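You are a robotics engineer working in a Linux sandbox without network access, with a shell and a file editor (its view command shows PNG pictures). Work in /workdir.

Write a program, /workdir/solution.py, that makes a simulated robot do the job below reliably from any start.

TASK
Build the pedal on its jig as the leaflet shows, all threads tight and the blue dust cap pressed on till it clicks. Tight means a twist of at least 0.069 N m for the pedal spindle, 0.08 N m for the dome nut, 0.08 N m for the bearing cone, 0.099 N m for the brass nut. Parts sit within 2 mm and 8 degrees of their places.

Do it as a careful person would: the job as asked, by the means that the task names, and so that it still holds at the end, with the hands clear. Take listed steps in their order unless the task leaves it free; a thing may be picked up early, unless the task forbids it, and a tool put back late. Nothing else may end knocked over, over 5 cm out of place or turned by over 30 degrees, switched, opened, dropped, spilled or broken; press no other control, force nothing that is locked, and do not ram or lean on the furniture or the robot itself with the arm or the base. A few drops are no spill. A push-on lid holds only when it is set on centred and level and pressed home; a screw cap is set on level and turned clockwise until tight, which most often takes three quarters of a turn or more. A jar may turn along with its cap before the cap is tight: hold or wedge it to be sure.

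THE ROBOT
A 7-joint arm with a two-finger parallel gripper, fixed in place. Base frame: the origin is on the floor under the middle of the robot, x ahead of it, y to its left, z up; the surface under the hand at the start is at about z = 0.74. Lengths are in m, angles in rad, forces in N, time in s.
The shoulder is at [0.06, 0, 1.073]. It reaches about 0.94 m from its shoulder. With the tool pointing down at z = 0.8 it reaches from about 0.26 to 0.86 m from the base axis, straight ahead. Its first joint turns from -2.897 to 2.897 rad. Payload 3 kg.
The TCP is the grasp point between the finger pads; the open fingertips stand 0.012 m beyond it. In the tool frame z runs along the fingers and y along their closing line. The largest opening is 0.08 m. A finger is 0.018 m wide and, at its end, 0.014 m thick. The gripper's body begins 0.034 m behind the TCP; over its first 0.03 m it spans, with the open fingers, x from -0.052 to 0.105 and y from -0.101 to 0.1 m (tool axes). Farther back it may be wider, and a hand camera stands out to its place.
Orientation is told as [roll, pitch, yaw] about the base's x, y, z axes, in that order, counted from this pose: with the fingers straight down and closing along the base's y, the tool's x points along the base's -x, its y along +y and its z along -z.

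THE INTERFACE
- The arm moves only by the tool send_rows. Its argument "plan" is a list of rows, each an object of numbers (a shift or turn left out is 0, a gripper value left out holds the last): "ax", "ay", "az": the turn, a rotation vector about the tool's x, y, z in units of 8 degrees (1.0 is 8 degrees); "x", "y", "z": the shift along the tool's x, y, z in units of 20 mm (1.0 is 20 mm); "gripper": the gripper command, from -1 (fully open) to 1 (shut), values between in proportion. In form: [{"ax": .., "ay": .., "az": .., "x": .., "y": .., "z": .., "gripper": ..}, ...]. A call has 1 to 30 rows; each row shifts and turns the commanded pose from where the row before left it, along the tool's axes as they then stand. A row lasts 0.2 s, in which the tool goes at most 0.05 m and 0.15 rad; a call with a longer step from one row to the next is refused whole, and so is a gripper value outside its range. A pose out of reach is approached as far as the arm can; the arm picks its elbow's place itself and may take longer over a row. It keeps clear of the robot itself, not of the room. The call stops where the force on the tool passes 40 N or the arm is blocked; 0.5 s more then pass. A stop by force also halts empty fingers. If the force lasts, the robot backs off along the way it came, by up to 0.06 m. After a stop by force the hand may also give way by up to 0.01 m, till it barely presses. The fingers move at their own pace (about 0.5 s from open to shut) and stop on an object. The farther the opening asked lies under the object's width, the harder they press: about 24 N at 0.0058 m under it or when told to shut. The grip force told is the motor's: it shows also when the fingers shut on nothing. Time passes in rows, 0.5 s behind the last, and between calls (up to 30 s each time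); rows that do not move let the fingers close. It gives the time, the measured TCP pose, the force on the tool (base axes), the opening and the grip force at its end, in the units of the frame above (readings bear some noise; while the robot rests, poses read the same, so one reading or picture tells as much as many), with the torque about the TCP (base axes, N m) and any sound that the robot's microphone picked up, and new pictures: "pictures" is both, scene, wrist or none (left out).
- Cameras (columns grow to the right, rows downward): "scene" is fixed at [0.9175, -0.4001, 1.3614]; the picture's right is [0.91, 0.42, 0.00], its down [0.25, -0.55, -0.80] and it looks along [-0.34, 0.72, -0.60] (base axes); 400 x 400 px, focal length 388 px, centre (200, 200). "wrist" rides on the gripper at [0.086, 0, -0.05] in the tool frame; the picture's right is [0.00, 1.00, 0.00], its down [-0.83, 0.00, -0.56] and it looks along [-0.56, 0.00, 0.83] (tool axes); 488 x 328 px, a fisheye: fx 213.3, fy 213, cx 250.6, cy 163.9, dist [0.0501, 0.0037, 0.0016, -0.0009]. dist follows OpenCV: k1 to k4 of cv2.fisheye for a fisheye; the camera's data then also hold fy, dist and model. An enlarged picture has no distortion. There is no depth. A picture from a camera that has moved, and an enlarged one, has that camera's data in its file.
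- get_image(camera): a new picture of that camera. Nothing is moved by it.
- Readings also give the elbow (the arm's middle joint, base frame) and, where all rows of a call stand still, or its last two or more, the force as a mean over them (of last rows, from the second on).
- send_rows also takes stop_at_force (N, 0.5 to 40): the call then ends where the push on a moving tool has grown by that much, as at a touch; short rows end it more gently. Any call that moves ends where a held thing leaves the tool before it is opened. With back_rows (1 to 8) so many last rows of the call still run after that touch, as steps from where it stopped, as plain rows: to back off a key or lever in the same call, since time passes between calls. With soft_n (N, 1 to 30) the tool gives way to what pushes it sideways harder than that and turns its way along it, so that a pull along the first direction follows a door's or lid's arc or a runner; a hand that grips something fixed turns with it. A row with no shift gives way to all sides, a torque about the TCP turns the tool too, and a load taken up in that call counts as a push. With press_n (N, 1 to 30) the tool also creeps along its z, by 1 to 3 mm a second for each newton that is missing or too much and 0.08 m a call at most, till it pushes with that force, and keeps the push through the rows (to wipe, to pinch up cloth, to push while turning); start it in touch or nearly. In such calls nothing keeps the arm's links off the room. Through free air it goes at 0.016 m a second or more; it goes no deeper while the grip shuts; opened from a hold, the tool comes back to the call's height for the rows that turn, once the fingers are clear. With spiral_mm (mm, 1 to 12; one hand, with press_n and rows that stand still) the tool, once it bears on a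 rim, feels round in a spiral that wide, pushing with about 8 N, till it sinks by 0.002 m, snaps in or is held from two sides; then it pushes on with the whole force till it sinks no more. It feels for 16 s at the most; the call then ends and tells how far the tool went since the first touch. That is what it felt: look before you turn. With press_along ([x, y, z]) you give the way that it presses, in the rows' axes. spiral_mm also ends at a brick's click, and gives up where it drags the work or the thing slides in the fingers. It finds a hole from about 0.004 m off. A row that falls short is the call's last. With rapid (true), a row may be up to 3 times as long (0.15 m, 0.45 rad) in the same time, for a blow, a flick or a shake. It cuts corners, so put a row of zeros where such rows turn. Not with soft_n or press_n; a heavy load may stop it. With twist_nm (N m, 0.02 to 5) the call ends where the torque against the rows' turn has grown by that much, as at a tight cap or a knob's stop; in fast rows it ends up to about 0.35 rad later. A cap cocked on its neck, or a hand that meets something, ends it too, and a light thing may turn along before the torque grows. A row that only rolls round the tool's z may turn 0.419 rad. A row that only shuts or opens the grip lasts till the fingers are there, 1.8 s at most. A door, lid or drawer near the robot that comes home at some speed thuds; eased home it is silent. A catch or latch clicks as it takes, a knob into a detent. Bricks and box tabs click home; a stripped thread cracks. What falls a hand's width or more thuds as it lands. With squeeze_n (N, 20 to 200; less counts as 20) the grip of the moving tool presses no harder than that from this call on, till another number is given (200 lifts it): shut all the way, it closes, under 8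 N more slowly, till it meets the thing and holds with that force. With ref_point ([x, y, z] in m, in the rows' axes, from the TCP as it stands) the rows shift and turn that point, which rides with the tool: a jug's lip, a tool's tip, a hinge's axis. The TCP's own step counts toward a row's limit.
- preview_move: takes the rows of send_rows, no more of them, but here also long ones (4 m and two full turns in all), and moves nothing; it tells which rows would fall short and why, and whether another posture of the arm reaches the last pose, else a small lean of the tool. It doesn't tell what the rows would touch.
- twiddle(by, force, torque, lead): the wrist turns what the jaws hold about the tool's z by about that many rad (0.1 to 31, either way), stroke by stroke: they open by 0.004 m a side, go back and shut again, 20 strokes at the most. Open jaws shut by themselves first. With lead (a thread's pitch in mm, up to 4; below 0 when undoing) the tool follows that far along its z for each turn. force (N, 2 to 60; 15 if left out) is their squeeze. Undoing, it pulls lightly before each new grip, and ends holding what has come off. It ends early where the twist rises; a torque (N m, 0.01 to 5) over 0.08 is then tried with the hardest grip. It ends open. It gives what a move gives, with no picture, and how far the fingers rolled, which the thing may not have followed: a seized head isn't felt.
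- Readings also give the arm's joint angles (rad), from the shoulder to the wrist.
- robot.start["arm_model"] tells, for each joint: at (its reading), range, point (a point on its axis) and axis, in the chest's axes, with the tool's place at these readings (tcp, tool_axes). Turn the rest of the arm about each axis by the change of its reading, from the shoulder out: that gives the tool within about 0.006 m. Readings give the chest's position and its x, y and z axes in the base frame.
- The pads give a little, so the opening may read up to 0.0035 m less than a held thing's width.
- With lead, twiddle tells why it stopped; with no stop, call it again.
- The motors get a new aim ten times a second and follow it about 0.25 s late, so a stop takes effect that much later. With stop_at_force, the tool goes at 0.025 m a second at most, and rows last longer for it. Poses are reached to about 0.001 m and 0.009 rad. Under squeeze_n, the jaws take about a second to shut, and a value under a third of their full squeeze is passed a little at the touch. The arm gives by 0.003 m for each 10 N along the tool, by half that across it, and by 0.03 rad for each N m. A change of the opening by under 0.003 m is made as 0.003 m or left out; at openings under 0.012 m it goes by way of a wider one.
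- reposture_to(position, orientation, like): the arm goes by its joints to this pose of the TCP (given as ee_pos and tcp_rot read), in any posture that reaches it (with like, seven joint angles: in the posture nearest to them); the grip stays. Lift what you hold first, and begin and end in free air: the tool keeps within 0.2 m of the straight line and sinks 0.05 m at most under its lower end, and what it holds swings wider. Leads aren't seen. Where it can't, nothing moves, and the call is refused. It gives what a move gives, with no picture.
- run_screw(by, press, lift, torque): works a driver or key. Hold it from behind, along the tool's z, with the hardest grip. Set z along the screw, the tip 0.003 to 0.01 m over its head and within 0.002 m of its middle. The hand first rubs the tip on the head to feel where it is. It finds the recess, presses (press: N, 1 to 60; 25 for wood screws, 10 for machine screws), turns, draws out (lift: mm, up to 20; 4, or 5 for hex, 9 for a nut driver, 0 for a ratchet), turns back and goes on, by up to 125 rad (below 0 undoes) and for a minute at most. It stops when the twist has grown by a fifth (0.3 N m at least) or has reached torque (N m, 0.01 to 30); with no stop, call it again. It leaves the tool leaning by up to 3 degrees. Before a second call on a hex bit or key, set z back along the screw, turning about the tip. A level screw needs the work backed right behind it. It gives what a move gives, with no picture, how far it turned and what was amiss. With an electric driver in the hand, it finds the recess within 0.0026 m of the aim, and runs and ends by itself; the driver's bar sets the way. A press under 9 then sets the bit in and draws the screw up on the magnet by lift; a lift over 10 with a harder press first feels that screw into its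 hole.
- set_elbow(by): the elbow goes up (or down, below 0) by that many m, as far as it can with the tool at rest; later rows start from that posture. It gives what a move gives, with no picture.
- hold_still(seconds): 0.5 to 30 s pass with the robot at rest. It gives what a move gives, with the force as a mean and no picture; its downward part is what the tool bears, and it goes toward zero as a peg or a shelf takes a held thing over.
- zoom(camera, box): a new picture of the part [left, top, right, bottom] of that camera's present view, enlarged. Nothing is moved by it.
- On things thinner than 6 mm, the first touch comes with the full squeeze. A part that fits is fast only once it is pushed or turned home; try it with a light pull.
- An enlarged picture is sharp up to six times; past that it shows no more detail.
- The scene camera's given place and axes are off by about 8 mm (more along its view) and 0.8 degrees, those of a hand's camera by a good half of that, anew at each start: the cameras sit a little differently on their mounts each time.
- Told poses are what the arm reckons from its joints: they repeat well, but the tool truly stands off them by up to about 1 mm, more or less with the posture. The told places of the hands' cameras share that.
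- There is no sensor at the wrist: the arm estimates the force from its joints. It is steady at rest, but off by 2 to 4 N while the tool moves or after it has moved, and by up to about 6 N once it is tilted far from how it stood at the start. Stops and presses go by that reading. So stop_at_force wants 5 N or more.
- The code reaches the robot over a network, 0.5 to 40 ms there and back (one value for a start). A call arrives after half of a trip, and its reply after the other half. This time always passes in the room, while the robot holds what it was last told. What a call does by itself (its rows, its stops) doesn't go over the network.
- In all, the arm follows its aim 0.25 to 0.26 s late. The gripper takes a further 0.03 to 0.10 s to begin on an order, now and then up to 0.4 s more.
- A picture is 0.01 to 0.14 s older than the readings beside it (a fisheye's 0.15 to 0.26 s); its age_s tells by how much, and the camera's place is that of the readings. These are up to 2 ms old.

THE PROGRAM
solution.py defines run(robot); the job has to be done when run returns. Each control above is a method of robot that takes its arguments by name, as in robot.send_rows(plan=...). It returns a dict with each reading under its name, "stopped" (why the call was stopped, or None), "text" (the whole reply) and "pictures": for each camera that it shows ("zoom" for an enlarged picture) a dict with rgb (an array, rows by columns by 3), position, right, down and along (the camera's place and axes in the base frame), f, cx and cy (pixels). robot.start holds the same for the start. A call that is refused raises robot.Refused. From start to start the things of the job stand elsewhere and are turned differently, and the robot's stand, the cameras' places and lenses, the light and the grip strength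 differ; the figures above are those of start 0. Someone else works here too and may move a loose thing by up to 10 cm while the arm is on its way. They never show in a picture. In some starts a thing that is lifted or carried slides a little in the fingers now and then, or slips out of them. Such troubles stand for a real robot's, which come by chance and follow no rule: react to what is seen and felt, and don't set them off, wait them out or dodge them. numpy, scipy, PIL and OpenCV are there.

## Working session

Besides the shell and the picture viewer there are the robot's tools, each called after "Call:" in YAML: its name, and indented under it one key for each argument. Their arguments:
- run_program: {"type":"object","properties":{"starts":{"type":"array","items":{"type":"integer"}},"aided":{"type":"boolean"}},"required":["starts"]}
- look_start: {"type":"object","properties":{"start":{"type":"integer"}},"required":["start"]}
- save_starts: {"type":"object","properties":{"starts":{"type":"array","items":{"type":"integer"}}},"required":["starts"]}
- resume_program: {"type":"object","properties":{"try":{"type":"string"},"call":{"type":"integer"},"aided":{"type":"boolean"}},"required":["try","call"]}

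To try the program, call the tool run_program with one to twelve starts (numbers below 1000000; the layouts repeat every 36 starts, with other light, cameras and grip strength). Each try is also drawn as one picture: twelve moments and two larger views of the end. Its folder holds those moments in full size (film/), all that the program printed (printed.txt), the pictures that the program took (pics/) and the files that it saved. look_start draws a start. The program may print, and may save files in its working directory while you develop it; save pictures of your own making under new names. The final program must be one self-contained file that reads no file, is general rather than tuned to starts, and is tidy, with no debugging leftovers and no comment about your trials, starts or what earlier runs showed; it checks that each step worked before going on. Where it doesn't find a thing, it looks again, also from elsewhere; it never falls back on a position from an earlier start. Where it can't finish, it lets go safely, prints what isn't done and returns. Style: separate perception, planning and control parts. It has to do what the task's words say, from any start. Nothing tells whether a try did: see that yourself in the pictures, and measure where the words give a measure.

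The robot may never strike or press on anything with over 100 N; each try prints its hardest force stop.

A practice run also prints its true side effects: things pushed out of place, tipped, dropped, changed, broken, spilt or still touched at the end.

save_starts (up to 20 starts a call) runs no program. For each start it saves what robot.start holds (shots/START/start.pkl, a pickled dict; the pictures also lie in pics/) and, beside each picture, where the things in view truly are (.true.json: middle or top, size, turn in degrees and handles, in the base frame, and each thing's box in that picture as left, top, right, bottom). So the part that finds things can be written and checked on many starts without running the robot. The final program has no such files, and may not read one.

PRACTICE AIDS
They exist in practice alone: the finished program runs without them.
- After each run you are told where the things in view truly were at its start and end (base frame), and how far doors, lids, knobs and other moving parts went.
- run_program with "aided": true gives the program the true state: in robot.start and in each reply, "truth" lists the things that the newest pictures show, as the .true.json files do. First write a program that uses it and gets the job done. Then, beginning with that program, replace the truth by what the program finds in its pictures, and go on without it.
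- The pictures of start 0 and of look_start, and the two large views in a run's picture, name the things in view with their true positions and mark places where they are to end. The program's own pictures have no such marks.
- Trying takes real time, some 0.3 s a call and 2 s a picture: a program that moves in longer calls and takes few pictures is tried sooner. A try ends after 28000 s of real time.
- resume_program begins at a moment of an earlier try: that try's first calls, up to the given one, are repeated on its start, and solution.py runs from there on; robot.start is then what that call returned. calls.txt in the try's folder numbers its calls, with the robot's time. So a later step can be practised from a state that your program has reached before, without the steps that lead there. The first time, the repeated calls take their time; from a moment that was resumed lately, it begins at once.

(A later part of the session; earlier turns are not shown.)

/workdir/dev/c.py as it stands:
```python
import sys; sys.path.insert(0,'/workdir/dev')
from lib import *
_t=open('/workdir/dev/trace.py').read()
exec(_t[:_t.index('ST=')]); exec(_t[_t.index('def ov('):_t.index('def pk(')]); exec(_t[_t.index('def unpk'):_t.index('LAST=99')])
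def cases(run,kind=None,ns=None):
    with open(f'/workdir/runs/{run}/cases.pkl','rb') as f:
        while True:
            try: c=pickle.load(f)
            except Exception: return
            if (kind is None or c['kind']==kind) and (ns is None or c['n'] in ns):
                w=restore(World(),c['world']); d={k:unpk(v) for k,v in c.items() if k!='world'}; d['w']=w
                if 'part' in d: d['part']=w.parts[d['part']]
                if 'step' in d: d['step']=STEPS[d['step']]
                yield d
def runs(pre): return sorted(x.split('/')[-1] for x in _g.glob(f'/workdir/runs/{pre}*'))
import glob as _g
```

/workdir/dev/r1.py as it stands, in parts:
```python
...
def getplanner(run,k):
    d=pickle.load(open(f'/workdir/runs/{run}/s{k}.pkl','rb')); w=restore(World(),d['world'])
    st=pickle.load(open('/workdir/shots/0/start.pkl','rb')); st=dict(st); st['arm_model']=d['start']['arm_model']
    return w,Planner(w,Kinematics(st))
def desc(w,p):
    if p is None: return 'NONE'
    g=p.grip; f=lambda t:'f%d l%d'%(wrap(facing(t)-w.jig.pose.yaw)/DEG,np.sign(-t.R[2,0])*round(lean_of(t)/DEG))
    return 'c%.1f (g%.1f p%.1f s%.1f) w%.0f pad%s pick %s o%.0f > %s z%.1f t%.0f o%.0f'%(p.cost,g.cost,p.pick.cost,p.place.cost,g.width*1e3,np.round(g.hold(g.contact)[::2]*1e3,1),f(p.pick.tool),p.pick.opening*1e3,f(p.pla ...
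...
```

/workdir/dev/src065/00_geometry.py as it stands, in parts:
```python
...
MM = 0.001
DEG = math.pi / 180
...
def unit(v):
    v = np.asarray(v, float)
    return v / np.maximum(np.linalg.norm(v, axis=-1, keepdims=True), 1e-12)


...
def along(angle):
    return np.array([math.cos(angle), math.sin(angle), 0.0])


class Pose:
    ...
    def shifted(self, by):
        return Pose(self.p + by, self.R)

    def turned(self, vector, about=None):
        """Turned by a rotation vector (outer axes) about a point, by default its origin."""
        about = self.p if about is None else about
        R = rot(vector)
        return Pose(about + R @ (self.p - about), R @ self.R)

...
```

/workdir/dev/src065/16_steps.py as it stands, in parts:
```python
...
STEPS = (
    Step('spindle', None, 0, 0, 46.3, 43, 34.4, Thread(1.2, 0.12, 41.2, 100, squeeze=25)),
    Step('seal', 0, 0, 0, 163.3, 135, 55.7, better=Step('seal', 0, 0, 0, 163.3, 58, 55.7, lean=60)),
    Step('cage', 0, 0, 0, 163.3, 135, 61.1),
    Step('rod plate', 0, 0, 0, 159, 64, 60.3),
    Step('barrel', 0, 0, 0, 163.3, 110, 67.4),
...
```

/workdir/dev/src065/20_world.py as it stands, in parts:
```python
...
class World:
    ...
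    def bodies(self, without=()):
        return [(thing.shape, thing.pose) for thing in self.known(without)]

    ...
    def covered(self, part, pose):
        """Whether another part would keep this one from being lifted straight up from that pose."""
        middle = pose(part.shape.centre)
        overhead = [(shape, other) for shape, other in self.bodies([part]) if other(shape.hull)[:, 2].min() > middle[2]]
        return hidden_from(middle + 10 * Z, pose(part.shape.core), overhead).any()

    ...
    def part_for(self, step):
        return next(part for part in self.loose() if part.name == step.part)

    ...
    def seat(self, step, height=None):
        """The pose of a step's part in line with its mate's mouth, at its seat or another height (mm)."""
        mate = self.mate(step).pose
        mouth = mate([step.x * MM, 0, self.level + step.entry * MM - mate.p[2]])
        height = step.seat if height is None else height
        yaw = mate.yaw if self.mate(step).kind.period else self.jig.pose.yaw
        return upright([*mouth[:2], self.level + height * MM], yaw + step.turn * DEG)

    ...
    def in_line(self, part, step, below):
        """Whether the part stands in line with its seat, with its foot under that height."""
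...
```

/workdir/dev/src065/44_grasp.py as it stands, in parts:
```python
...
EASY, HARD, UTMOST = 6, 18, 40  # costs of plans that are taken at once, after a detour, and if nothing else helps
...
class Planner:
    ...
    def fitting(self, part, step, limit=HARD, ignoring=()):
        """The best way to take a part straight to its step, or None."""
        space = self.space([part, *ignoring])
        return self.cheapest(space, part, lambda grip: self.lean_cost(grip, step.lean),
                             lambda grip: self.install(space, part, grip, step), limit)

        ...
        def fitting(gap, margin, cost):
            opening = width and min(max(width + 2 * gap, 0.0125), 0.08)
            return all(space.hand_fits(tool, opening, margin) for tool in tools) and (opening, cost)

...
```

```bash
cd /workdir && cat dev/r1.py; cat dev/t31.txt; echo ----; cat dev/t40.txt; echo ---; cat dev/trace.py | head -90; ls runs/052_start1038 | head -20; ls runs/051_start34; stat -c '%w %n' runs/051_start34/* | head; ls -d runs/*start{8,44,80,116,152,188,224,260,296,332,368,404,440} 2>/dev/null
```

```text
from c import *
import sys,os
def getplanner(run,k):
    d=pickle.load(open(f'/workdir/runs/{run}/s{k}.pkl','rb')); w=restore(World(),d['world'])
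    st=pickle.load(open('/workdir/shots/0/start.pkl','rb')); st=dict(st); st['arm_model']=d['start']['arm_model']
    return w,Planner(w,Kinematics(st))
def desc(w,p):
    if p is None: return 'NONE'
    g=p.grip; f=lambda t:'f%d l%d'%(wrap(facing(t)-w.jig.pose.yaw)/DEG,np.sign(-t.R[2,0])*round(lean_of(t)/DEG))
    return 'c%.1f (g%.1f p%.1f s%.1f) w%.0f pad%s pick %s o%.0f > %s z%.1f t%.0f o%.0f'%(p.cost,g.cost,p.pick.cost,p.place.cost,g.width*1e3,np.round(g.hold(g.contact)[::2]*1e3,1),f(p.pick.tool),p.pick.opening*1e3,f(p.place.tool),w.height(p.place.tool@g.hold),(p.place.tool@g.hold).tilt/DEG,p.place.opening*1e3)
if __name__=='__main__':
  for run,k in (('033_start88',0),('033_start88',11),('033_start112',11),('033_start115',11),('033_start112',10),('033_start115',10)):
    if not os.path.exists(f'/workdir/runs/{run}/s{k}.pkl'): continue
    w,pl=getplanner(run,k)
    for p in w.loose():
        if p.name=='dome nut' and p.pose is not None and p.pose.tilt>1:
            t=time.time(); print(run,k,jf(w,p.pose),desc(w,pl.transfer(p)),'%.1fs'%(time.time()-t))
def run(robot):
    d=pickle.load(open('/workdir/runs/049_start34/s16.pkl','rb'))
    for k,v in d['start'].items(): robot.start[k]=v
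    s=Builder(Spy(robot)); w=s.world; restore(w,d['world']); s.arm.calibration.values=d['world']['cal']; s.arm._read(robot.start)
    p=w.part_for(STEPS[16]); p.pose=w.seat(STEPS[16]); w.built.append(p)
    for k in (5,6): s.persist(functools.partial(s.square,STEPS[k]),3)
    s.withdraw(); robot.get_image(camera='wrist')
----
def TR(s,name):
    t=s.arm.robot.get_image(camera='wrist').get('truth') or []
    t=t['things'] if isinstance(t,dict) and 'things' in t else t
    return [(x['centre'],x['yaw'],x.get('size')) for x in t if name in x['name']]
@wrapf(Arm,'twiddle')
def _(old,s,**k):
    k['force']=60; r=old(s,**k); tlog('   truth',TR(ST['b'],'spindle')); return r
@wrapf(Hand,'stroke')
def _(old,s,*a):
    old(s,*a); tlog('   stroke truth',TR(ST['b'],'spindle'))
def build(s):
    s.persist(s.scout.first_survey,4)
    s.persist(functools.partial(s.perform,STEPS[0]),3)
    arm,hand,w=s.arm,s.hand,s.world; part=w.part_for(STEPS[1])
    s.persist(lambda:s.clear_away(part),2)
    g=arm.grip; hand.holds=lambda *a:True
    for sq in (4,8,6,10,4,8):
        def grip(o,**k):
            if k: o=0.0282-sq*MM
            g(o,**k); tlog('   grip asked %.1f o%.1f F%.2f'%(o*1e3,arm.opening*1e3,arm.squeeze),jf(w,arm.pose))
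        arm.grip=grip
        try:
            tlog('=== squash',sq)
            views=s.find(part); plan=s.planner.fitting(part,STEPS[1]); s.take(part,plan,views)
            tlog('   up o%.1f F%.2f'%(arm.opening*1e3,arm.squeeze),TR(s,'seal'))
            arm.shift(0.06*Z,0.035); f=[arm.squeeze]; arm.shift(-0.06*Z,0.035); f+=[arm.squeeze]; arm.wait(3)
            t=TR(s,'seal'); tlog('   moved o%.1f F%.2f'%(arm.opening*1e3,arm.squeeze),f,t)
            s.scout.review_hold()
            hand.lower(plan.pick.tool.p[2]+0.5*MM,6); hand.part=None; part.pose=plan.pose; g(0.04); hand.rise(arm.pose.p[2]+0.03)
        except Trouble: hand.part=None; g(0.05)
    raise SystemExit
Builder.build=build
---
# dev tracing by monkeypatch: log.txt, overlays o*.jpg, cases.pkl, state snapshots
def jf(w,p): 
    if p is None: return 'None'
    q=w.jig.pose.inv()@p if w.jig.pose else p
    return '(%.1f %.1f %.1f y%.1f t%.1f)'%(*(q.p*1e3),q.yaw/DEG,q.tilt/DEG)
ST={'calls':0,'t':0,'b':None}
def tlog(*a): log('%4d %3d'%(ST['t'],ST['calls']),*a)
def jpg(ims,tag):
    N[0]+=1; ims=[cv2.resize(i,(int(400*i.shape[1]/i.shape[0]),400),interpolation=cv2.INTER_AREA) for i in ims]
    cv2.imwrite('o%03d_%s.jpg'%(N[0],tag.replace(' ','_')),np.hstack(ims)[...,::-1],[1,85]); return N[0]
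def ov(view,shape,pose,others=()):
    im=view.rgb.copy(); P,_=visible_contour(view,shape,pose,others)
    for u,v in view.project(pose(P)): cv2.circle(im,(int(round((u-.5)*16)),int(round((v-.5)*16))),10,(0,255,0),-1,cv2.LINE_AA,4)
    return im
def pk(x):
    if isinstance(x,Pose): return ('P',x.p,x.R)
    if isinstance(x,View): return ('V',{k:pk(v) for k,v in x.__dict__.items() if k not in('tone','colours','busy','hand','rgb')},cv2.imencode('.jpg',x.rgb,[1,97])[1])
    if isinstance(x,list): return [pk(v) for v in x]
    return x
def wstate(w): return dict(level=w.level,table=w.table,poses=[pk(t.pose) for t in [w.jig,w.leaflet]+w.boards+w.parts],built=[w.parts.index(p) for p in w.built],cal=ST['b'].arm.calibration.values,mount=pk(ST['b'].arm.calibration.mount))
def case(kind,n,**kw):
    with open('cases.pkl','ab') as f: pickle.dump(dict(kind=kind,n=n,world=wstate(ST['b'].world),**{k:pk(v) for k,v in kw.items()}),f)
def wrapf(owner,name):
    def deco(f):
        old=owner[name] if isinstance(owner,dict) else getattr(owner,name)
        new=lambda *a,**k:f(old,*a,**k)
        if isinstance(owner,dict): owner[name]=new
        else: setattr(owner,name,new)
    return deco
G=globals()
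STD=('time','ee_pos','tcp_rot','contact_force','ft_torque','opening','gripper_force','joint angles','elbow','chest position','chest axes',"joints allow a turn about the tool's z of",'stops so far','mean force')
class Spy:
    def __init__(s,r): s.r=r; s.start=r.start; s.Refused=r.Refused
    def __getattr__(s,n):
        def f(**k):
            ST['calls']+=1
            try: r=getattr(s.r,n)(**k)
            except s.Refused as e: tlog('REFUSED',n,e); raise
            ST['t']=r.get('time',ST['t'])
            if n in('send_rows','twiddle','reposture_to'):
                x=[l[:110] for l in r['text'].split('\n') if l.split(':')[0] not in STD and l and not l.startswith('mean force') and (not l.startswith('rows') or 'short' in l)]; ST['F']=r['contact_force']
                if r['stopped'] or n=='twiddle' or any('heard' in l or 'short' in l for l in x): tlog('  *',n,'z%.1f'%((r['ee_pos'][2]-0.74)*1e3),'F',r['contact_force'],'o%.1f'%(r['opening']*1e3),' | '.join(x).replace('the force on the tool changed by as much as was asked; the commanded pose now lies on the ro','TOUCH')[:200])
            return r
        return f
@wrapf(Trouble,'__init__')
def _(old,s,*a): old(s,*a); tlog('TROUBLE',*a,'o%.1f F%.1f'%(ST['b'].arm.opening*1e3,ST['b'].arm.squeeze))
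@wrapf(G,'examine')
def _(old,w,part,views,*a):
    p0=part.pose; t=time.process_time(); r=old(w,part,views,*a); n=jpg([ov(v,part.shape,r[1],w.bodies([part])) for v in views],'look_'+part.name)
    case('examine',n,part=w.parts.index(part),views=views,out=r[1])
    tlog(' look #%d'%n,part.name,'s%.2f'%r[0],'flat' if r[2] else 'FREE',jf(w,r[1]),'moved %.1f'%(np.linalg.norm(r[1](part.shape.centre)-part.centre)*1e3),'%.1fs'%(time.process_time()-t)); return r
@wrapf(Scout,'confirm')
def _(old,s,part,views):
    p0=part.pose; oldp=G['polish']; got=[]
    G['polish']=lambda w,part,pose,views:got.append((views,oldp(w,part,pose,views))) or got[-1][1]
    try: return old(s,part,views)
    finally:
        G['polish']=oldp; w=s.world
        if got:
            vs,r=max(got,key=lambda g:g[1][0]); n=jpg([ov(vs[-1],part.shape,r[1],w.bodies([part]))],'conf_'+part.name); case('confirm',n,part=w.parts.index(part),views=vs,before=p0,out=r[1])
            tlog(' conf #%d'%n,'s%.2f'%r[0],'alone %.2f/%d'%likeness(part.kind,r[1],vs[-1:],w.bodies([part])),'flat' if r[2] else 'FREE',jf(w,r[1]),'d',np.round((r[1](part.shape.centre)-p0(part.shape.centre))*1e3,1))
@wrapf(G,'measure_hold')
def _(old,kind,grip,views,others):
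    hold,contact=grip.hold,grip.contact; h=old(kind,grip,views,others); T=views[0].tool; w=ST['b'].world; n=jpg([ov(v,kind.shape,T@h,others) for v in views],'hold_'+ST['b'].hand.part.name)
    case('hold',n,part=w.parts.index(ST['b'].hand.part),step=len(w.built),views=views,hold=hold,contact=contact,width=grip.width,out=h)
    tlog(' hold #%d'%n,'s%.2f'%edge_support(kind.shape,T@h,views,others)[0],'d',np.round((h(contact)-hold(contact))*1e3,2),np.round(rotvec(h.R@hold.R.T)/DEG,1),'o%.1f'%(views[0].opening*1e3)); return h
@wrapf(G,'measure_seat')
def _(old,w,step,views,others):
    R_=old(w,step,views,others); r=R_[1]; s=w.seat(step,step.entry); m=w.mate(step); p=r@s.inv()@m.pose
    n=jpg([ov(v,m.shape,p,others) for v in views],'seat_'+step.part) if ST['b'].hand.part else 0
    tlog(' seat #%d'%n,'s%.2f'%R_[0],jf(w,r),'was',jf(w,s)); return R_
@wrapf(G,'find_in_line')
def _(old,w,part,step,views,expected):
    t=time.process_time(); r=old(w,part,step,views,expected); n=jpg([ov(v,part.shape,r[1],w.bodies([part])) for v in views],'line_'+part.name)
    case('line',n,part=w.parts.index(part),step=len(w.built),views=views,expected=expected,out=r[1])
    tlog(' line #%d'%n,part.name,'s%.2f'%r[0],jf(w,r[1]),'exp %.1f'%expected,'%.1fs'%(time.process_time()-t)); return r
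def pdesc(w,p):
    if p is None: return 'NONE'
    g=p.grip; f=lambda t:'f%d l%d'%(wrap(facing(t)-w.jig.pose.yaw)/DEG,np.sign(-t.R[2,0])*round(lean_of(t)/DEG))
    return 'c%.1f w%.0f pad%s pick %s o%.0f > %s z%.0f o%.0f'%(p.cost,g.width*1e3,np.round(g.hold(g.contact)[::2]*1e3).astype(int),f(p.pick.tool),p.pick.opening*1e3,f(p.place.tool),w.height(p.place.tool@g.hold),p.place.opening*1e3)
for _n in('fitting','transfer','sweep'):
    @wrapf(Planner,_n)
    def _(old,s,part,*a,_n=_n,**k):
        t=time.process_time(); r=old(s,part,*a,**k)
        if s is ST['b'].planner: tlog(' plan',_n,part.name,pdesc(s.world,r),'%.1fs'%(time.process_time()-t))
        return r
@wrapf(Planner,'drag')
def _(old,s,part):
    t=time.process_time(); r=old(s,part); tlog(' plan drag',part.name,r and ('c%.1f'%r.cost,jf(s.world,r.tool),jf(s.world,r.onward[-1])),'%.1fs'%(time.process_time()-t)); return r
@wrapf(Planner,'awkward')
calls.txt
cases.pkl
film
film.png
log.txt
o001_survey.jpg
o002_look_dome_nut.jpg
o003_conf_dome_nut.jpg
o004_hold_dome_nut.jpg
o005_look_dome_nut.jpg
o006_look_dome_nut.jpg
o007_conf_dome_nut.jpg
o008_hold_dome_nut.jpg
o009_look_dome_nut.jpg
o010_look_spindle.jpg
o011_conf_spindle.jpg
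o012_hold_spindle.jpg
o013_seat_spindle.jpg
o014_line_spindle.jpg
o015_line_spindle.jpg
calls.txt
film
film.png
log.txt
printed.txt
solution.py
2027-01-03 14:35:43.936363347 +0000 runs/051_start34/calls.txt
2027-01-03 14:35:43.932363347 +0000 runs/051_start34/film
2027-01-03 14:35:43.932363347 +0000 runs/051_start34/film.png
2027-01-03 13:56:24.540469305 +0000 runs/051_start34/log.txt
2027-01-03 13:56:23.664469344 +0000 runs/051_start34/printed.txt
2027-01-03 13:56:23.332469359 +0000 runs/051_start34/solution.py
runs/023_start8
runs/032_start44
runs/033_start80
runs/039_start224
runs/052_start332
runs/057_start440
```

```bash
cd /workdir/dev && cat > k1.py <<'E'
# cocked cap: can it be retaken?
from r1 import *
run=sys.argv[1]; st=STEPS[16]
for tilt,way,h in ((7,0,141.6),(7,90,141.6),(7,135,141.6),(7,225,141.9),(7,315,141.3),(10,45,142.5),(4,180,142)):
    w,pl=getplanner(run,16); part=w.part_for(st)
    ax=w.jig.pose.R@along(way*DEG)
    s=w.seat(st,h); P=s.turned(tilt*DEG*ax,s.p); P=P.shifted(1.3*MM*unit(P.R[:,2]*[1,1,0])); part.pose=P
    t=time.time()
    print(tilt,way,h,'in_line',w.in_line(part,st,148),'covered',w.covered(part,P),desc(w,pl.fitting(part,st,EASY)),'|',desc(w,pl.fitting(part,st,UTMOST))[:8],'%.1fs'%(time.time()-t),flush=True)
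E
timeout 200 python3 k1.py 052_start332; grep -n -A22 "STEP 16\|== 16\|16 cap" ../runs/052_start332/log.txt | tail -30 | cut -c1-190
```

```text
7 0 141.6 in_line False covered True NONE | NONE 0.2s
7 90 141.6 in_line False covered True NONE | NONE 0.0s
7 135 141.6 in_line False covered True NONE | NONE 0.0s
7 225 141.9 in_line False covered True NONE | NONE 0.0s
7 315 141.3 in_line False covered True NONE | NONE 0.0s
10 45 142.5 in_line False covered True NONE | NONE 0.0s
4 180 142 in_line True covered True NONE | NONE 0.0s
308:1866 985 == STEP 16 cap real 3332 cpu 262
309-1870 988  look #131 cap s0.91 flat (200.8 -184.0 0.0 y44.9 t0.2) moved 0.5 0.4s
310-1870 988  plan fitting cap c0.9 w31 pad[0 4] pick f90 l0 o41 > f29 l0 z139 o41 0.9s
311-1877 991  conf #132 s0.83 alone 0.82/169 flat (200.9 -183.7 0.0 y180.0 t0.1) d [ 0.3  0.1 -0. ]
312-1881 995  align 4 [ 0.6  0.1 -0.3] 0.2deg
313-1887 999  took o30.6/31.0 F19 off [0.3 0.  0.4]
314-1892 1003  hold #133 s0.93 d [-0.18 -0.01 -0.05] [ 0.1 -0.  -0. ] o30.6
315-1892 1003  seat #134 s0.00 (-0.1 -0.1 163.3 y0.0 t0.0) was (-0.1 -0.1 163.3 y0.0 t0.0)
316-1897 1008  align 5 [0.2 0.8 0. ] 0.1deg
317-1900 1009  release (-0.3 0.4 140.6 y120.1 t0.0)
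318-1910 1017  line #135 cap s0.81 (0.1 0.5 140.4 y0.0 t0.2) exp 140.6 0.7s
319-1917 1022  align 4 [ 0.1  0.3 -0.9] 0.5deg
320-1922 1023   * send_rows z179.9 F [-4.6, -3.6, 26.2] o0.3 heard: snap
321-1922 1023  lower short 14.6 [-4.6, -3.6, 26.2] [ 0.22  0.68  0.23  1.49 -0.18  0.98 -1.06]
322-1930 1030  line #136 cap s0.74 (-0.2 0.6 139.4 y-0.0 t0.2) exp 139.5 0.6s
323-1930 1032 TRUTH bearing cone 94.0; brass nut -101.0; cone washer 75.0; cup plate -48.0; dome nut 48.0; dome nut 2.0; pedal spindle 51.0; rod plate 133.0; rubber block 135.0; rubber block
324-1938 1035  align 2 [-0.4 -0.1 -0.7] 0.1deg
325-1942 1037  square o25.8 [0.6, -0.9, 3.6] (42.4 -0.5 129.1 y0.1 t169.9)
326-1943 1038  square o50.1 [0.5, -1.0, 3.5] (42.4 -0.5 129.1 y0.1 t169.9)
327-1951 1044  align 4 [-0.1  0.5  0.2] 0.3deg
328-1955 1046  square o26.1 [0.9, -0.9, -0.4] (-41.8 0.4 128.2 y0.2 t170.2)
329-1956 1047  square o50.1 [0.7, -0.7, -0.5] (-41.8 0.4 128.2 y0.2 t170.2)
330-1958 1050 TRUTH bearing cone 94.0; brass nut -101.0; cone washer 75.0; cup plate -47.0; dome nut 49.0; dome nut 3.0; pedal spindle 51.0; rod plate 134.0; rubber block 136.0; rubber block
```

```bash
cd /workdir && python3 - <<'E'
p='src/20_world.py'; s=open(p).read()
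old='''        middle = pose(part.shape.centre)
        overhead = [(shape, other) for shape, other in self.bodies([part]) if other(shape.hull)[:, 2].min() > middle[2]]
'''
new='''        middle, top = pose(part.shape.centre), pose(part.shape.hull)[:, 2].max()
        overhead = [(shape, other) for shape, other in self.bodies([part])
                    if other(shape.hull)[:, 2].min() > middle[2] and other(shape.hull)[:, 2].max() > top]
'''
assert old in s
open(p,'w').write(s.replace(old,new))
E
cd dev; timeout 250 python3 k1.py 052_start332 & (cd /workdir/dev; timeout 250 python3 k1.py 052_start1038 > /tmp/k2.txt); wait; cat /tmp/k2.txt; cat /workdir/runs/065_start764/pics/1020_zoom.json; sed -n 1,176p /workdir/src/30_view.py | grep -n -A62 "^class View" | head -120
```

```text
7 0 141.6 in_line False covered False c2.4 (g0.0 p1.5 s0.9) w31 pad[0. 4.] pick f134 l7 o41 > f29 l0 z139.5 t0 o41 | c2.4 (g0 2.4s
7 90 141.6 in_line False covered False c2.5 (g0.0 p1.6 s0.9) w31 pad[0. 4.] pick f-165 l7 o41 > f29 l0 z139.5 t0 o41 | c2.5 (g0 2.3s
7 135 141.6 in_line False covered False c2.7 (g0.0 p1.8 s0.9) w31 pad[0. 4.] pick f0 l-7 o41 > f29 l0 z139.5 t0 o41 | c2.7 (g0 2.2s
7 225 141.9 in_line False covered False c2.6 (g0.0 p1.8 s0.9) w31 pad[0. 4.] pick f45 l-7 o41 > f29 l0 z139.5 t0 o41 | c2.6 (g0 2.2s
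7 315 141.3 in_line False covered False c2.5 (g0.0 p1.6 s0.9) w31 pad[0. 4.] pick f134 l7 o41 > f29 l0 z139.5 t0 o41 | c2.5 (g0 2.2s
10 45 142.5 in_line False covered False c2.4 (g0.0 p1.6 s0.9) w31 pad[0. 4.] pick f134 l10 o41 > f29 l0 z139.5 t0 o41 | c2.4 (g0 2.3s
4 180 142 in_line True covered False c2.3 (g0.0 p1.5 s0.9) w31 pad[0. 4.] pick f45 l-4 o41 > f29 l0 z139.5 t0 o41 | c2.3 (g0 1.3s
7 0 141.6 in_line False covered False c2.4 (g0.0 p1.5 s0.8) w31 pad[0. 4.] pick f134 l7 o41 > f-180 l0 z139.5 t0 o41 | c2.4 (g0 2.9s
7 90 141.6 in_line False covered False c2.5 (g0.0 p1.7 s0.8) w31 pad[0. 4.] pick f-150 l7 o41 > f-180 l0 z139.5 t0 o41 | c2.5 (g0 2.6s
7 135 141.6 in_line False covered False c2.5 (g0.0 p1.7 s0.8) w31 pad[0. 4.] pick f-135 l7 o41 > f-180 l0 z139.5 t0 o41 | c2.5 (g0 2.6s
7 225 141.9 in_line False covered False c2.6 (g0.0 p1.8 s0.8) w31 pad[0. 4.] pick f45 l-7 o41 > f-180 l0 z139.5 t0 o41 | c2.6 (g0 2.7s
7 315 141.3 in_line False covered False c2.4 (g0.0 p1.6 s0.8) w31 pad[0. 4.] pick f44 l7 o41 > f-180 l0 z139.5 t0 o41 | c2.4 (g0 2.7s
10 45 142.5 in_line False covered False c2.4 (g0.0 p1.6 s0.8) w31 pad[0. 4.] pick f149 l10 o41 > f-180 l0 z139.5 t0 o41 | c2.4 (g0 2.8s
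4 180 142 in_line True covered False c2.6 (g0.0 p1.8 s0.8) w31 pad[0. 4.] pick f45 l-4 o41 > f-180 l0 z139.5 t0 o41 | c2.6 (g0 1.7s
{"position": [0.6438, 0.3423, 1.0036], "right": [0.6392, 0.769, 0.0029], "down": [0.6351, -0.5301, 0.5618], "along": [0.4335, -0.3573, -0.8273], "f": 1053.7, "cx": 262.4, "cy": 99.9, "age_s": 0.228}8:class View:
9-    """A picture with its camera. Pixel (0, 0) is the top left corner of the first pixel."""
10-
11-    def __init__(self, picture):
12-        self.rgb = np.ascontiguousarray(picture['rgb'])
13-        self.size = np.array(self.rgb.shape[1::-1])
14-        axes = np.array([picture['right'], picture['down'], picture['along']], float).T
15-        self.told = Pose(picture['position'], Rotation.from_matrix(axes).as_matrix())
16-        self.pose = self.told
17-        self.swivel = Pose()    # from the real camera to this picture's
18-        self.f = np.array([picture['f'], picture.get('fy', picture['f'])], float)
19-        self.c = np.array([picture['cx'], picture['cy']], float)
20-        self.dist = np.array(picture['dist'], float) if picture.get('model') == 'fisheye' else None
21-        self.hand = []          # the hand's shapes and their poses in the camera's frame
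22-
23-    def _bent(self, angle):
24-        return angle * (1 + sum(k * angle ** (2 * i + 2) for i, k in enumerate(self.dist)))
25-
26-    def project(self, points, pose=None):
27-        pose = pose or self.pose
28-        q = (points - pose.p) @ pose.R
29-        if self.dist is None:
30-            return q[..., :2] / np.maximum(q[..., 2:], 1e-4) * self.f + self.c
31-        r = np.maximum(np.linalg.norm(q[..., :2], axis=-1, keepdims=True), 1e-9)
32-        return q[..., :2] / r * self._bent(np.arctan2(r, q[..., 2:])) * self.f + self.c
33-
34-    def rays(self, pixels):
35-        q = (np.asarray(pixels, float) - self.c) / self.f
36-        r = np.maximum(np.linalg.norm(q, axis=-1, keepdims=True), 1e-9)
37-        angles = np.linspace(0, 1.5, 300)
38-        angle = np.arctan(r) if self.dist is None else np.interp(r, self._bent(angles), angles)
39-        return np.concatenate([q / r * np.sin(angle), np.cos(angle)], -1) @ self.pose.R.T
40-
41-    def on_level(self, pixels, z):
42-        rays = self.rays(pixels)
43-        return self.pose.p + rays * (z - self.pose.p[2]) / np.minimum(rays[..., 2:], -1e-3)
44-
45-    def inside(self, pixels, margin=2):
46-        return ((pixels > margin) & (pixels < self.size - margin)).all(-1)
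47-
48-    def scale(self, point):
49-        """Pixels per metre at a point."""
50-        way = point - self.pose.p
51-        return self.f[0] / (np.linalg.norm(way) if self.dist is not None else max(way @ self.pose.R[:, 2], 0.02))
52-
53-    @functools.cached_property
54-    def tone(self):
55-        """Brightness and two colour differences on a logarithmic scale; the latter fade in the grainy darks."""
56-        smooth = cv2.GaussianBlur(self.rgb.astype(np.float32), (0, 0), 0.7)
57-        r, g, b = cv2.split(1.3 * cv2.log(smooth + 70))
58-        return cv2.merge([cv2.log(smooth + 14).mean(2), r - b, 1.2 * (g - (r + b) / 2)])
59-
60-    @functools.cached_property
61-    def colours(self):
62-        """The colour class of each pixel, judged against the bench's wood."""
63-        r, g, b = cv2.split(cv2.log(cv2.GaussianBlur(self.rgb.astype(np.float32), (0, 0), 1.0) + 6))
64-        light, red, blue = (r + g + b) / 3, r - g, b - g
65-        probes = np.stack([light[::5, ::5], red[::5, ::5], blue[::5, ::5]], -1).reshape(-1, 3)
66-        wood = probes[(probes[:, 1] > 0.08) & (probes[:, 2] < -0.15) & (probes[:, 2] > -0.57)]
67-        if len(wood) > 0.05 * len(probes):
68-            wood = np.median(wood[wood[:, 0] <= np.percentile(wood[:, 0], 60)], 0)
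69-        else:
70-            wood = np.median(probes[:, 0]), 0.22, -0.25
```

```bash
cd /workdir && grep -n -A75 "^class Calibration" src/*.py | cut -d- -f3- | head -100; grep -n -A32 "^class Eye" src/30_view.py | cut -d- -f2-; cat dev/c.py | head -40
```

```text
src/32_fit.py:87:class Calibration:
    """How the wrist camera truly sits on the hand, and the offsets of the joints' readings."""

    PRIOR = np.r_[5 * MM, 5 * MM, 9 * MM, [0.6 * DEG] * 3, [0.001] * 5]

    def __init__(self, kinematics):
        self.kinematics = kinematics
        self.values = np.zeros(11)
        self.mount = CAMERA_MOUNT   # where the robot reckons the camera to sit

    @property
    def camera(self):
        return Pose(self.values[:3], rot(self.values[3:6]))

    def arm(self, joints):
        """The transform from the told frame to the true one in this posture."""
        points, axes = self.kinematics.axes(joints)
        turns = axes[1:6] * self.values[6:, None]
        return Pose(np.cross(points[1:6], turns).sum(0), rot(turns.sum(0)))

    def apply(self, view):
        view.pose = self.arm(view.joints) @ view.told @ self.camera @ view.swivel
        back = (self.mount @ self.camera @ view.swivel).inv()
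        view.tool = view.pose @ back
        view.hand = [(PALM, back)] + [(FINGERS[s], back @ Pose(s * view.opening / 2 * Y)) for s in FINGERS]

    def solve(self, jig, jig_views, finger_views):
        """Fits the calibration and the jig's pose to views of the jig and of the fingers."""
        self.mount = mean_pose([view.told.inv() @ view.told_tool for view in jig_views + finger_views[:1]]).inv()
        rows = []
        for view in jig_views:
            matcher = Matcher(JIG, [view], jig(JIG.shape.centre), 0.02, 2 * MM)
            shift = matcher.best(jig, 1.5 * MM * lattice(13, 13, 0))[1].p - jig.p
            found = measure_edges(view, JIG.shape, jig, MM)
            if found:
                points, ways, _, trust, pixel = found
                rows.append(self._rows(view, (points, ways, ways @ shift, np.ones_like(trust), pixel), jig, 20 * MM))
        level = jig.p[2]
        jig = self._adjust(jig, rows, 20 * MM, level)
        for i, reach in enumerate(np.array([3, 2, 1.3, 0.8, 1.5, 1, 0.7, 0.5, 0.35, 0.3]) * MM):
            rows = []
            for view in jig_views + finger_views * (i > 3):
                self.apply(view)
                of_jig = any(view is v for v in jig_views)
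                targets = [(JIG.shape, jig)] if of_jig else [(s, view.pose @ p) for s, p in view.hand[1:]]
                for shape, pose in targets:
                    found = measure_edges(view, shape, pose, reach, raw=not of_jig)
                    if found:
                        rows.append(self._rows(view, found, jig if of_jig else None, reach))
            jig = self._adjust(jig, rows, reach, level)
        for view in jig_views + finger_views:
            self.apply(view)
        return jig

    def _adjust(self, jig, rows, reach, level):
        stiffness = np.diag(1 / np.r_[self.PRIOR, 20 * MM, 20 * MM, MM, 0.1] ** 2)
        step, shifts = np.zeros(15), np.zeros((len(rows), 3))
        for rounds in range(6):
            H, g, blocks = stiffness.copy(), -stiffness @ np.r_[self.values, 0, 0, jig.p[2] - level, 0], []
            for (J, S, offset, weight, slack), shift in zip(rows, shifts):
                w = weight * robust(offset - J @ step - S @ shift, reach * (2 if rounds == 0 else 1))
                cross = S.T @ (J * w[:, None])
                inverse = np.linalg.inv(S.T @ (S * w[:, None]) + np.eye(3) / slack ** 2)
                own = S.T @ (w * offset)
                H += J.T @ (J * w[:, None]) - cross.T @ inverse @ cross
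                g += J.T @ (w * offset) - cross.T @ inverse @ own
                blocks.append((inverse, cross, own))
            step = np.linalg.solve(H, g)
            shifts = np.array([inverse @ (own - cross @ step) for inverse, cross, own in blocks])
        self.values += step[:11]
        return jig.turned(step[14] * Z).shifted(step[11:14])

    def _rows(self, view, found, jig, reach):
        points, ways, offset, trust, pixel = found
        J = np.zeros((len(points), 15))
        J[:, :3] = -ways @ view.pose.R
import sys; sys.path.insert(0,'/workdir/dev')
from lib import *
_t=open('/workdir/dev/trace.py').read()
exec(_t[:_t.index('ST=')]); exec(_t[_t.index('def ov('):_t.index('def pk(')]); exec(_t[_t.index('def unpk'):_t.index('LAST=99')])
def cases(run,kind=None,ns=None):
    with open(f'/workdir/runs/{run}/cases.pkl','rb') as f:
        while True:
            try: c=pickle.load(f)
            except Exception: return
            if (kind is None or c['kind']==kind) and (ns is None or c['n'] in ns):
                w=restore(World(),c['world']); d={k:unpk(v) for k,v in c.items() if k!='world'}; d['w']=w
                if 'part' in d: d['part']=w.parts[d['part']]
                if 'step' in d: d['step']=STEPS[d['step']]
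                yield d
def runs(pre): return sorted(x.split('/')[-1] for x in _g.glob(f'/workdir/runs/{pre}*'))
import glob as _g
```

```bash
cd /workdir/dev && cat > k2.py <<'E'
# parts stuck on the pedal: can they be retaken?
from r1 import *
run=sys.argv[1]
for k in map(int,sys.argv[2:]):
  st=STEPS[k]; out=[]
  lo=(st.release+1.5 if st.thread or st.snaps else st.seat+2)
  for h,tilt in ((lo,3),(lo+1.5,12),((lo+st.entry)/2,2),(st.entry-1,2)):
    w,pl=getplanner(run,k); part=w.part_for(st)
    if part.shape.radius>0.025: tilt=min(tilt,1)
    s=w.seat(st,h); P=s.turned(tilt*DEG*w.jig.pose.R@along(0.7),s.p); part.pose=P
    t=time.time(); p=(st.better and pl.fitting(part,st.better)) or pl.fitting(part,st,UTMOST)
    out.append('h%.0f t%d %s%s'%(h,tilt,'COV ' if w.covered(part,P) else '',desc(w,p)[:5]))
  print(k,st.part,' | '.join(out),flush=True)
E
(timeout 170 python3 k2.py 052_start332 14 12 9 7 5 3 1 0 > /tmp/k1.txt &  timeout 170 python3 k2.py 052_start332 16 15 13 11 8 6 4 2 > /tmp/k2.txt; wait); sort -n /tmp/k1.txt /tmp/k2.txt
```

```text
0 spindle h44 t1 c0.4  | h46 t1 c0.4  | h45 t1 c0.4  | h45 t1 c0.4 
1 seal h58 t3 c10.6 | h59 t12 c8.5  | h110 t2 c9.3  | h162 t2 c8.2 
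2 cage h63 t3 c15.3 | h65 t12 c11.9 | h113 t2 c10.4 | h162 t2 c1.8 
3 rod plate h62 t1 c0.9  | h64 t1 c0.9  | h111 t1 c0.9  | h158 t1 c0.9 
4 barrel h69 t1 c2.9  | h71 t1 c2.9  | h116 t1 c2.6  | h162 t1 c0.9 
5 block h69 t1 c0.7  | h71 t1 c0.7  | h108 t1 c0.7  | h145 t1 c0.5 
6 block h69 t1 c1.3  | h71 t1 c1.1  | h108 t1 c1.1  | h145 t1 c0.9 
7 reflector h79 t1 NONE | h80 t1 NONE | h108 t1 c1.6  | h136 t1 c0.3 
8 reflector h79 t1 NONE | h80 t1 NONE | h108 t1 c1.6  | h136 t1 c0.3 
9 cup plate h139 t1 c1.3  | h140 t1 c1.3  | h151 t1 c0.6  | h162 t1 c0.6 
11 dome nut h149 t3 c1.6  | h150 t12 c2.0  | h147 t2 c1.6  | h145 t2 c1.9 
12 cage h142 t3 NONE | h144 t12 c6.8  | h153 t2 c2.5  | h162 t2 c1.6 
13 cone h158 t3 c1.8  | h160 t12 c1.2  | h161 t2 c0.7  | h162 t2 c0.7 
14 washer h156 t3 c2.4  | h158 t12 c2.7  | h160 t2 c2.4  | h162 t2 c1.1 
15 brass nut h165 t3 c0.8  | h167 t12 c1.2  | h164 t2 c0.7  | h162 t2 c1.0 
16 cap h148 t3 c2.2  | h150 t12 c2.5  | h156 t2 c1.6  | h162 t2 c1.1 
```

```bash
cd /workdir && cat src/*.py > solution.py && python3 -m py_compile solution.py && awk 'length>120' solution.py | wc -l && diff dev/solution_065.py solution.py; cp solution.py dev/solution_066.py; ls -d runs/*start{800,809,805,807,808,792,794,796,799,816,820,826} 2>/dev/null; df -h /workdir | tail -1
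```

```text
0
699,700c699,701
<         middle = pose(part.shape.centre)
<         overhead = [(shape, other) for shape, other in self.bodies([part]) if other(shape.hull)[:, 2].min() > middle[2]]
---
>         middle, top = pose(part.shape.centre), pose(part.shape.hull)[:, 2].max()
>         overhead = [(shape, other) for shape, other in self.bodies([part])
>                     if other(shape.hull)[:, 2].min() > middle[2] and other(shape.hull)[:, 2].max() > top]
/dev/vda        252G   15G   67G  19% /
```

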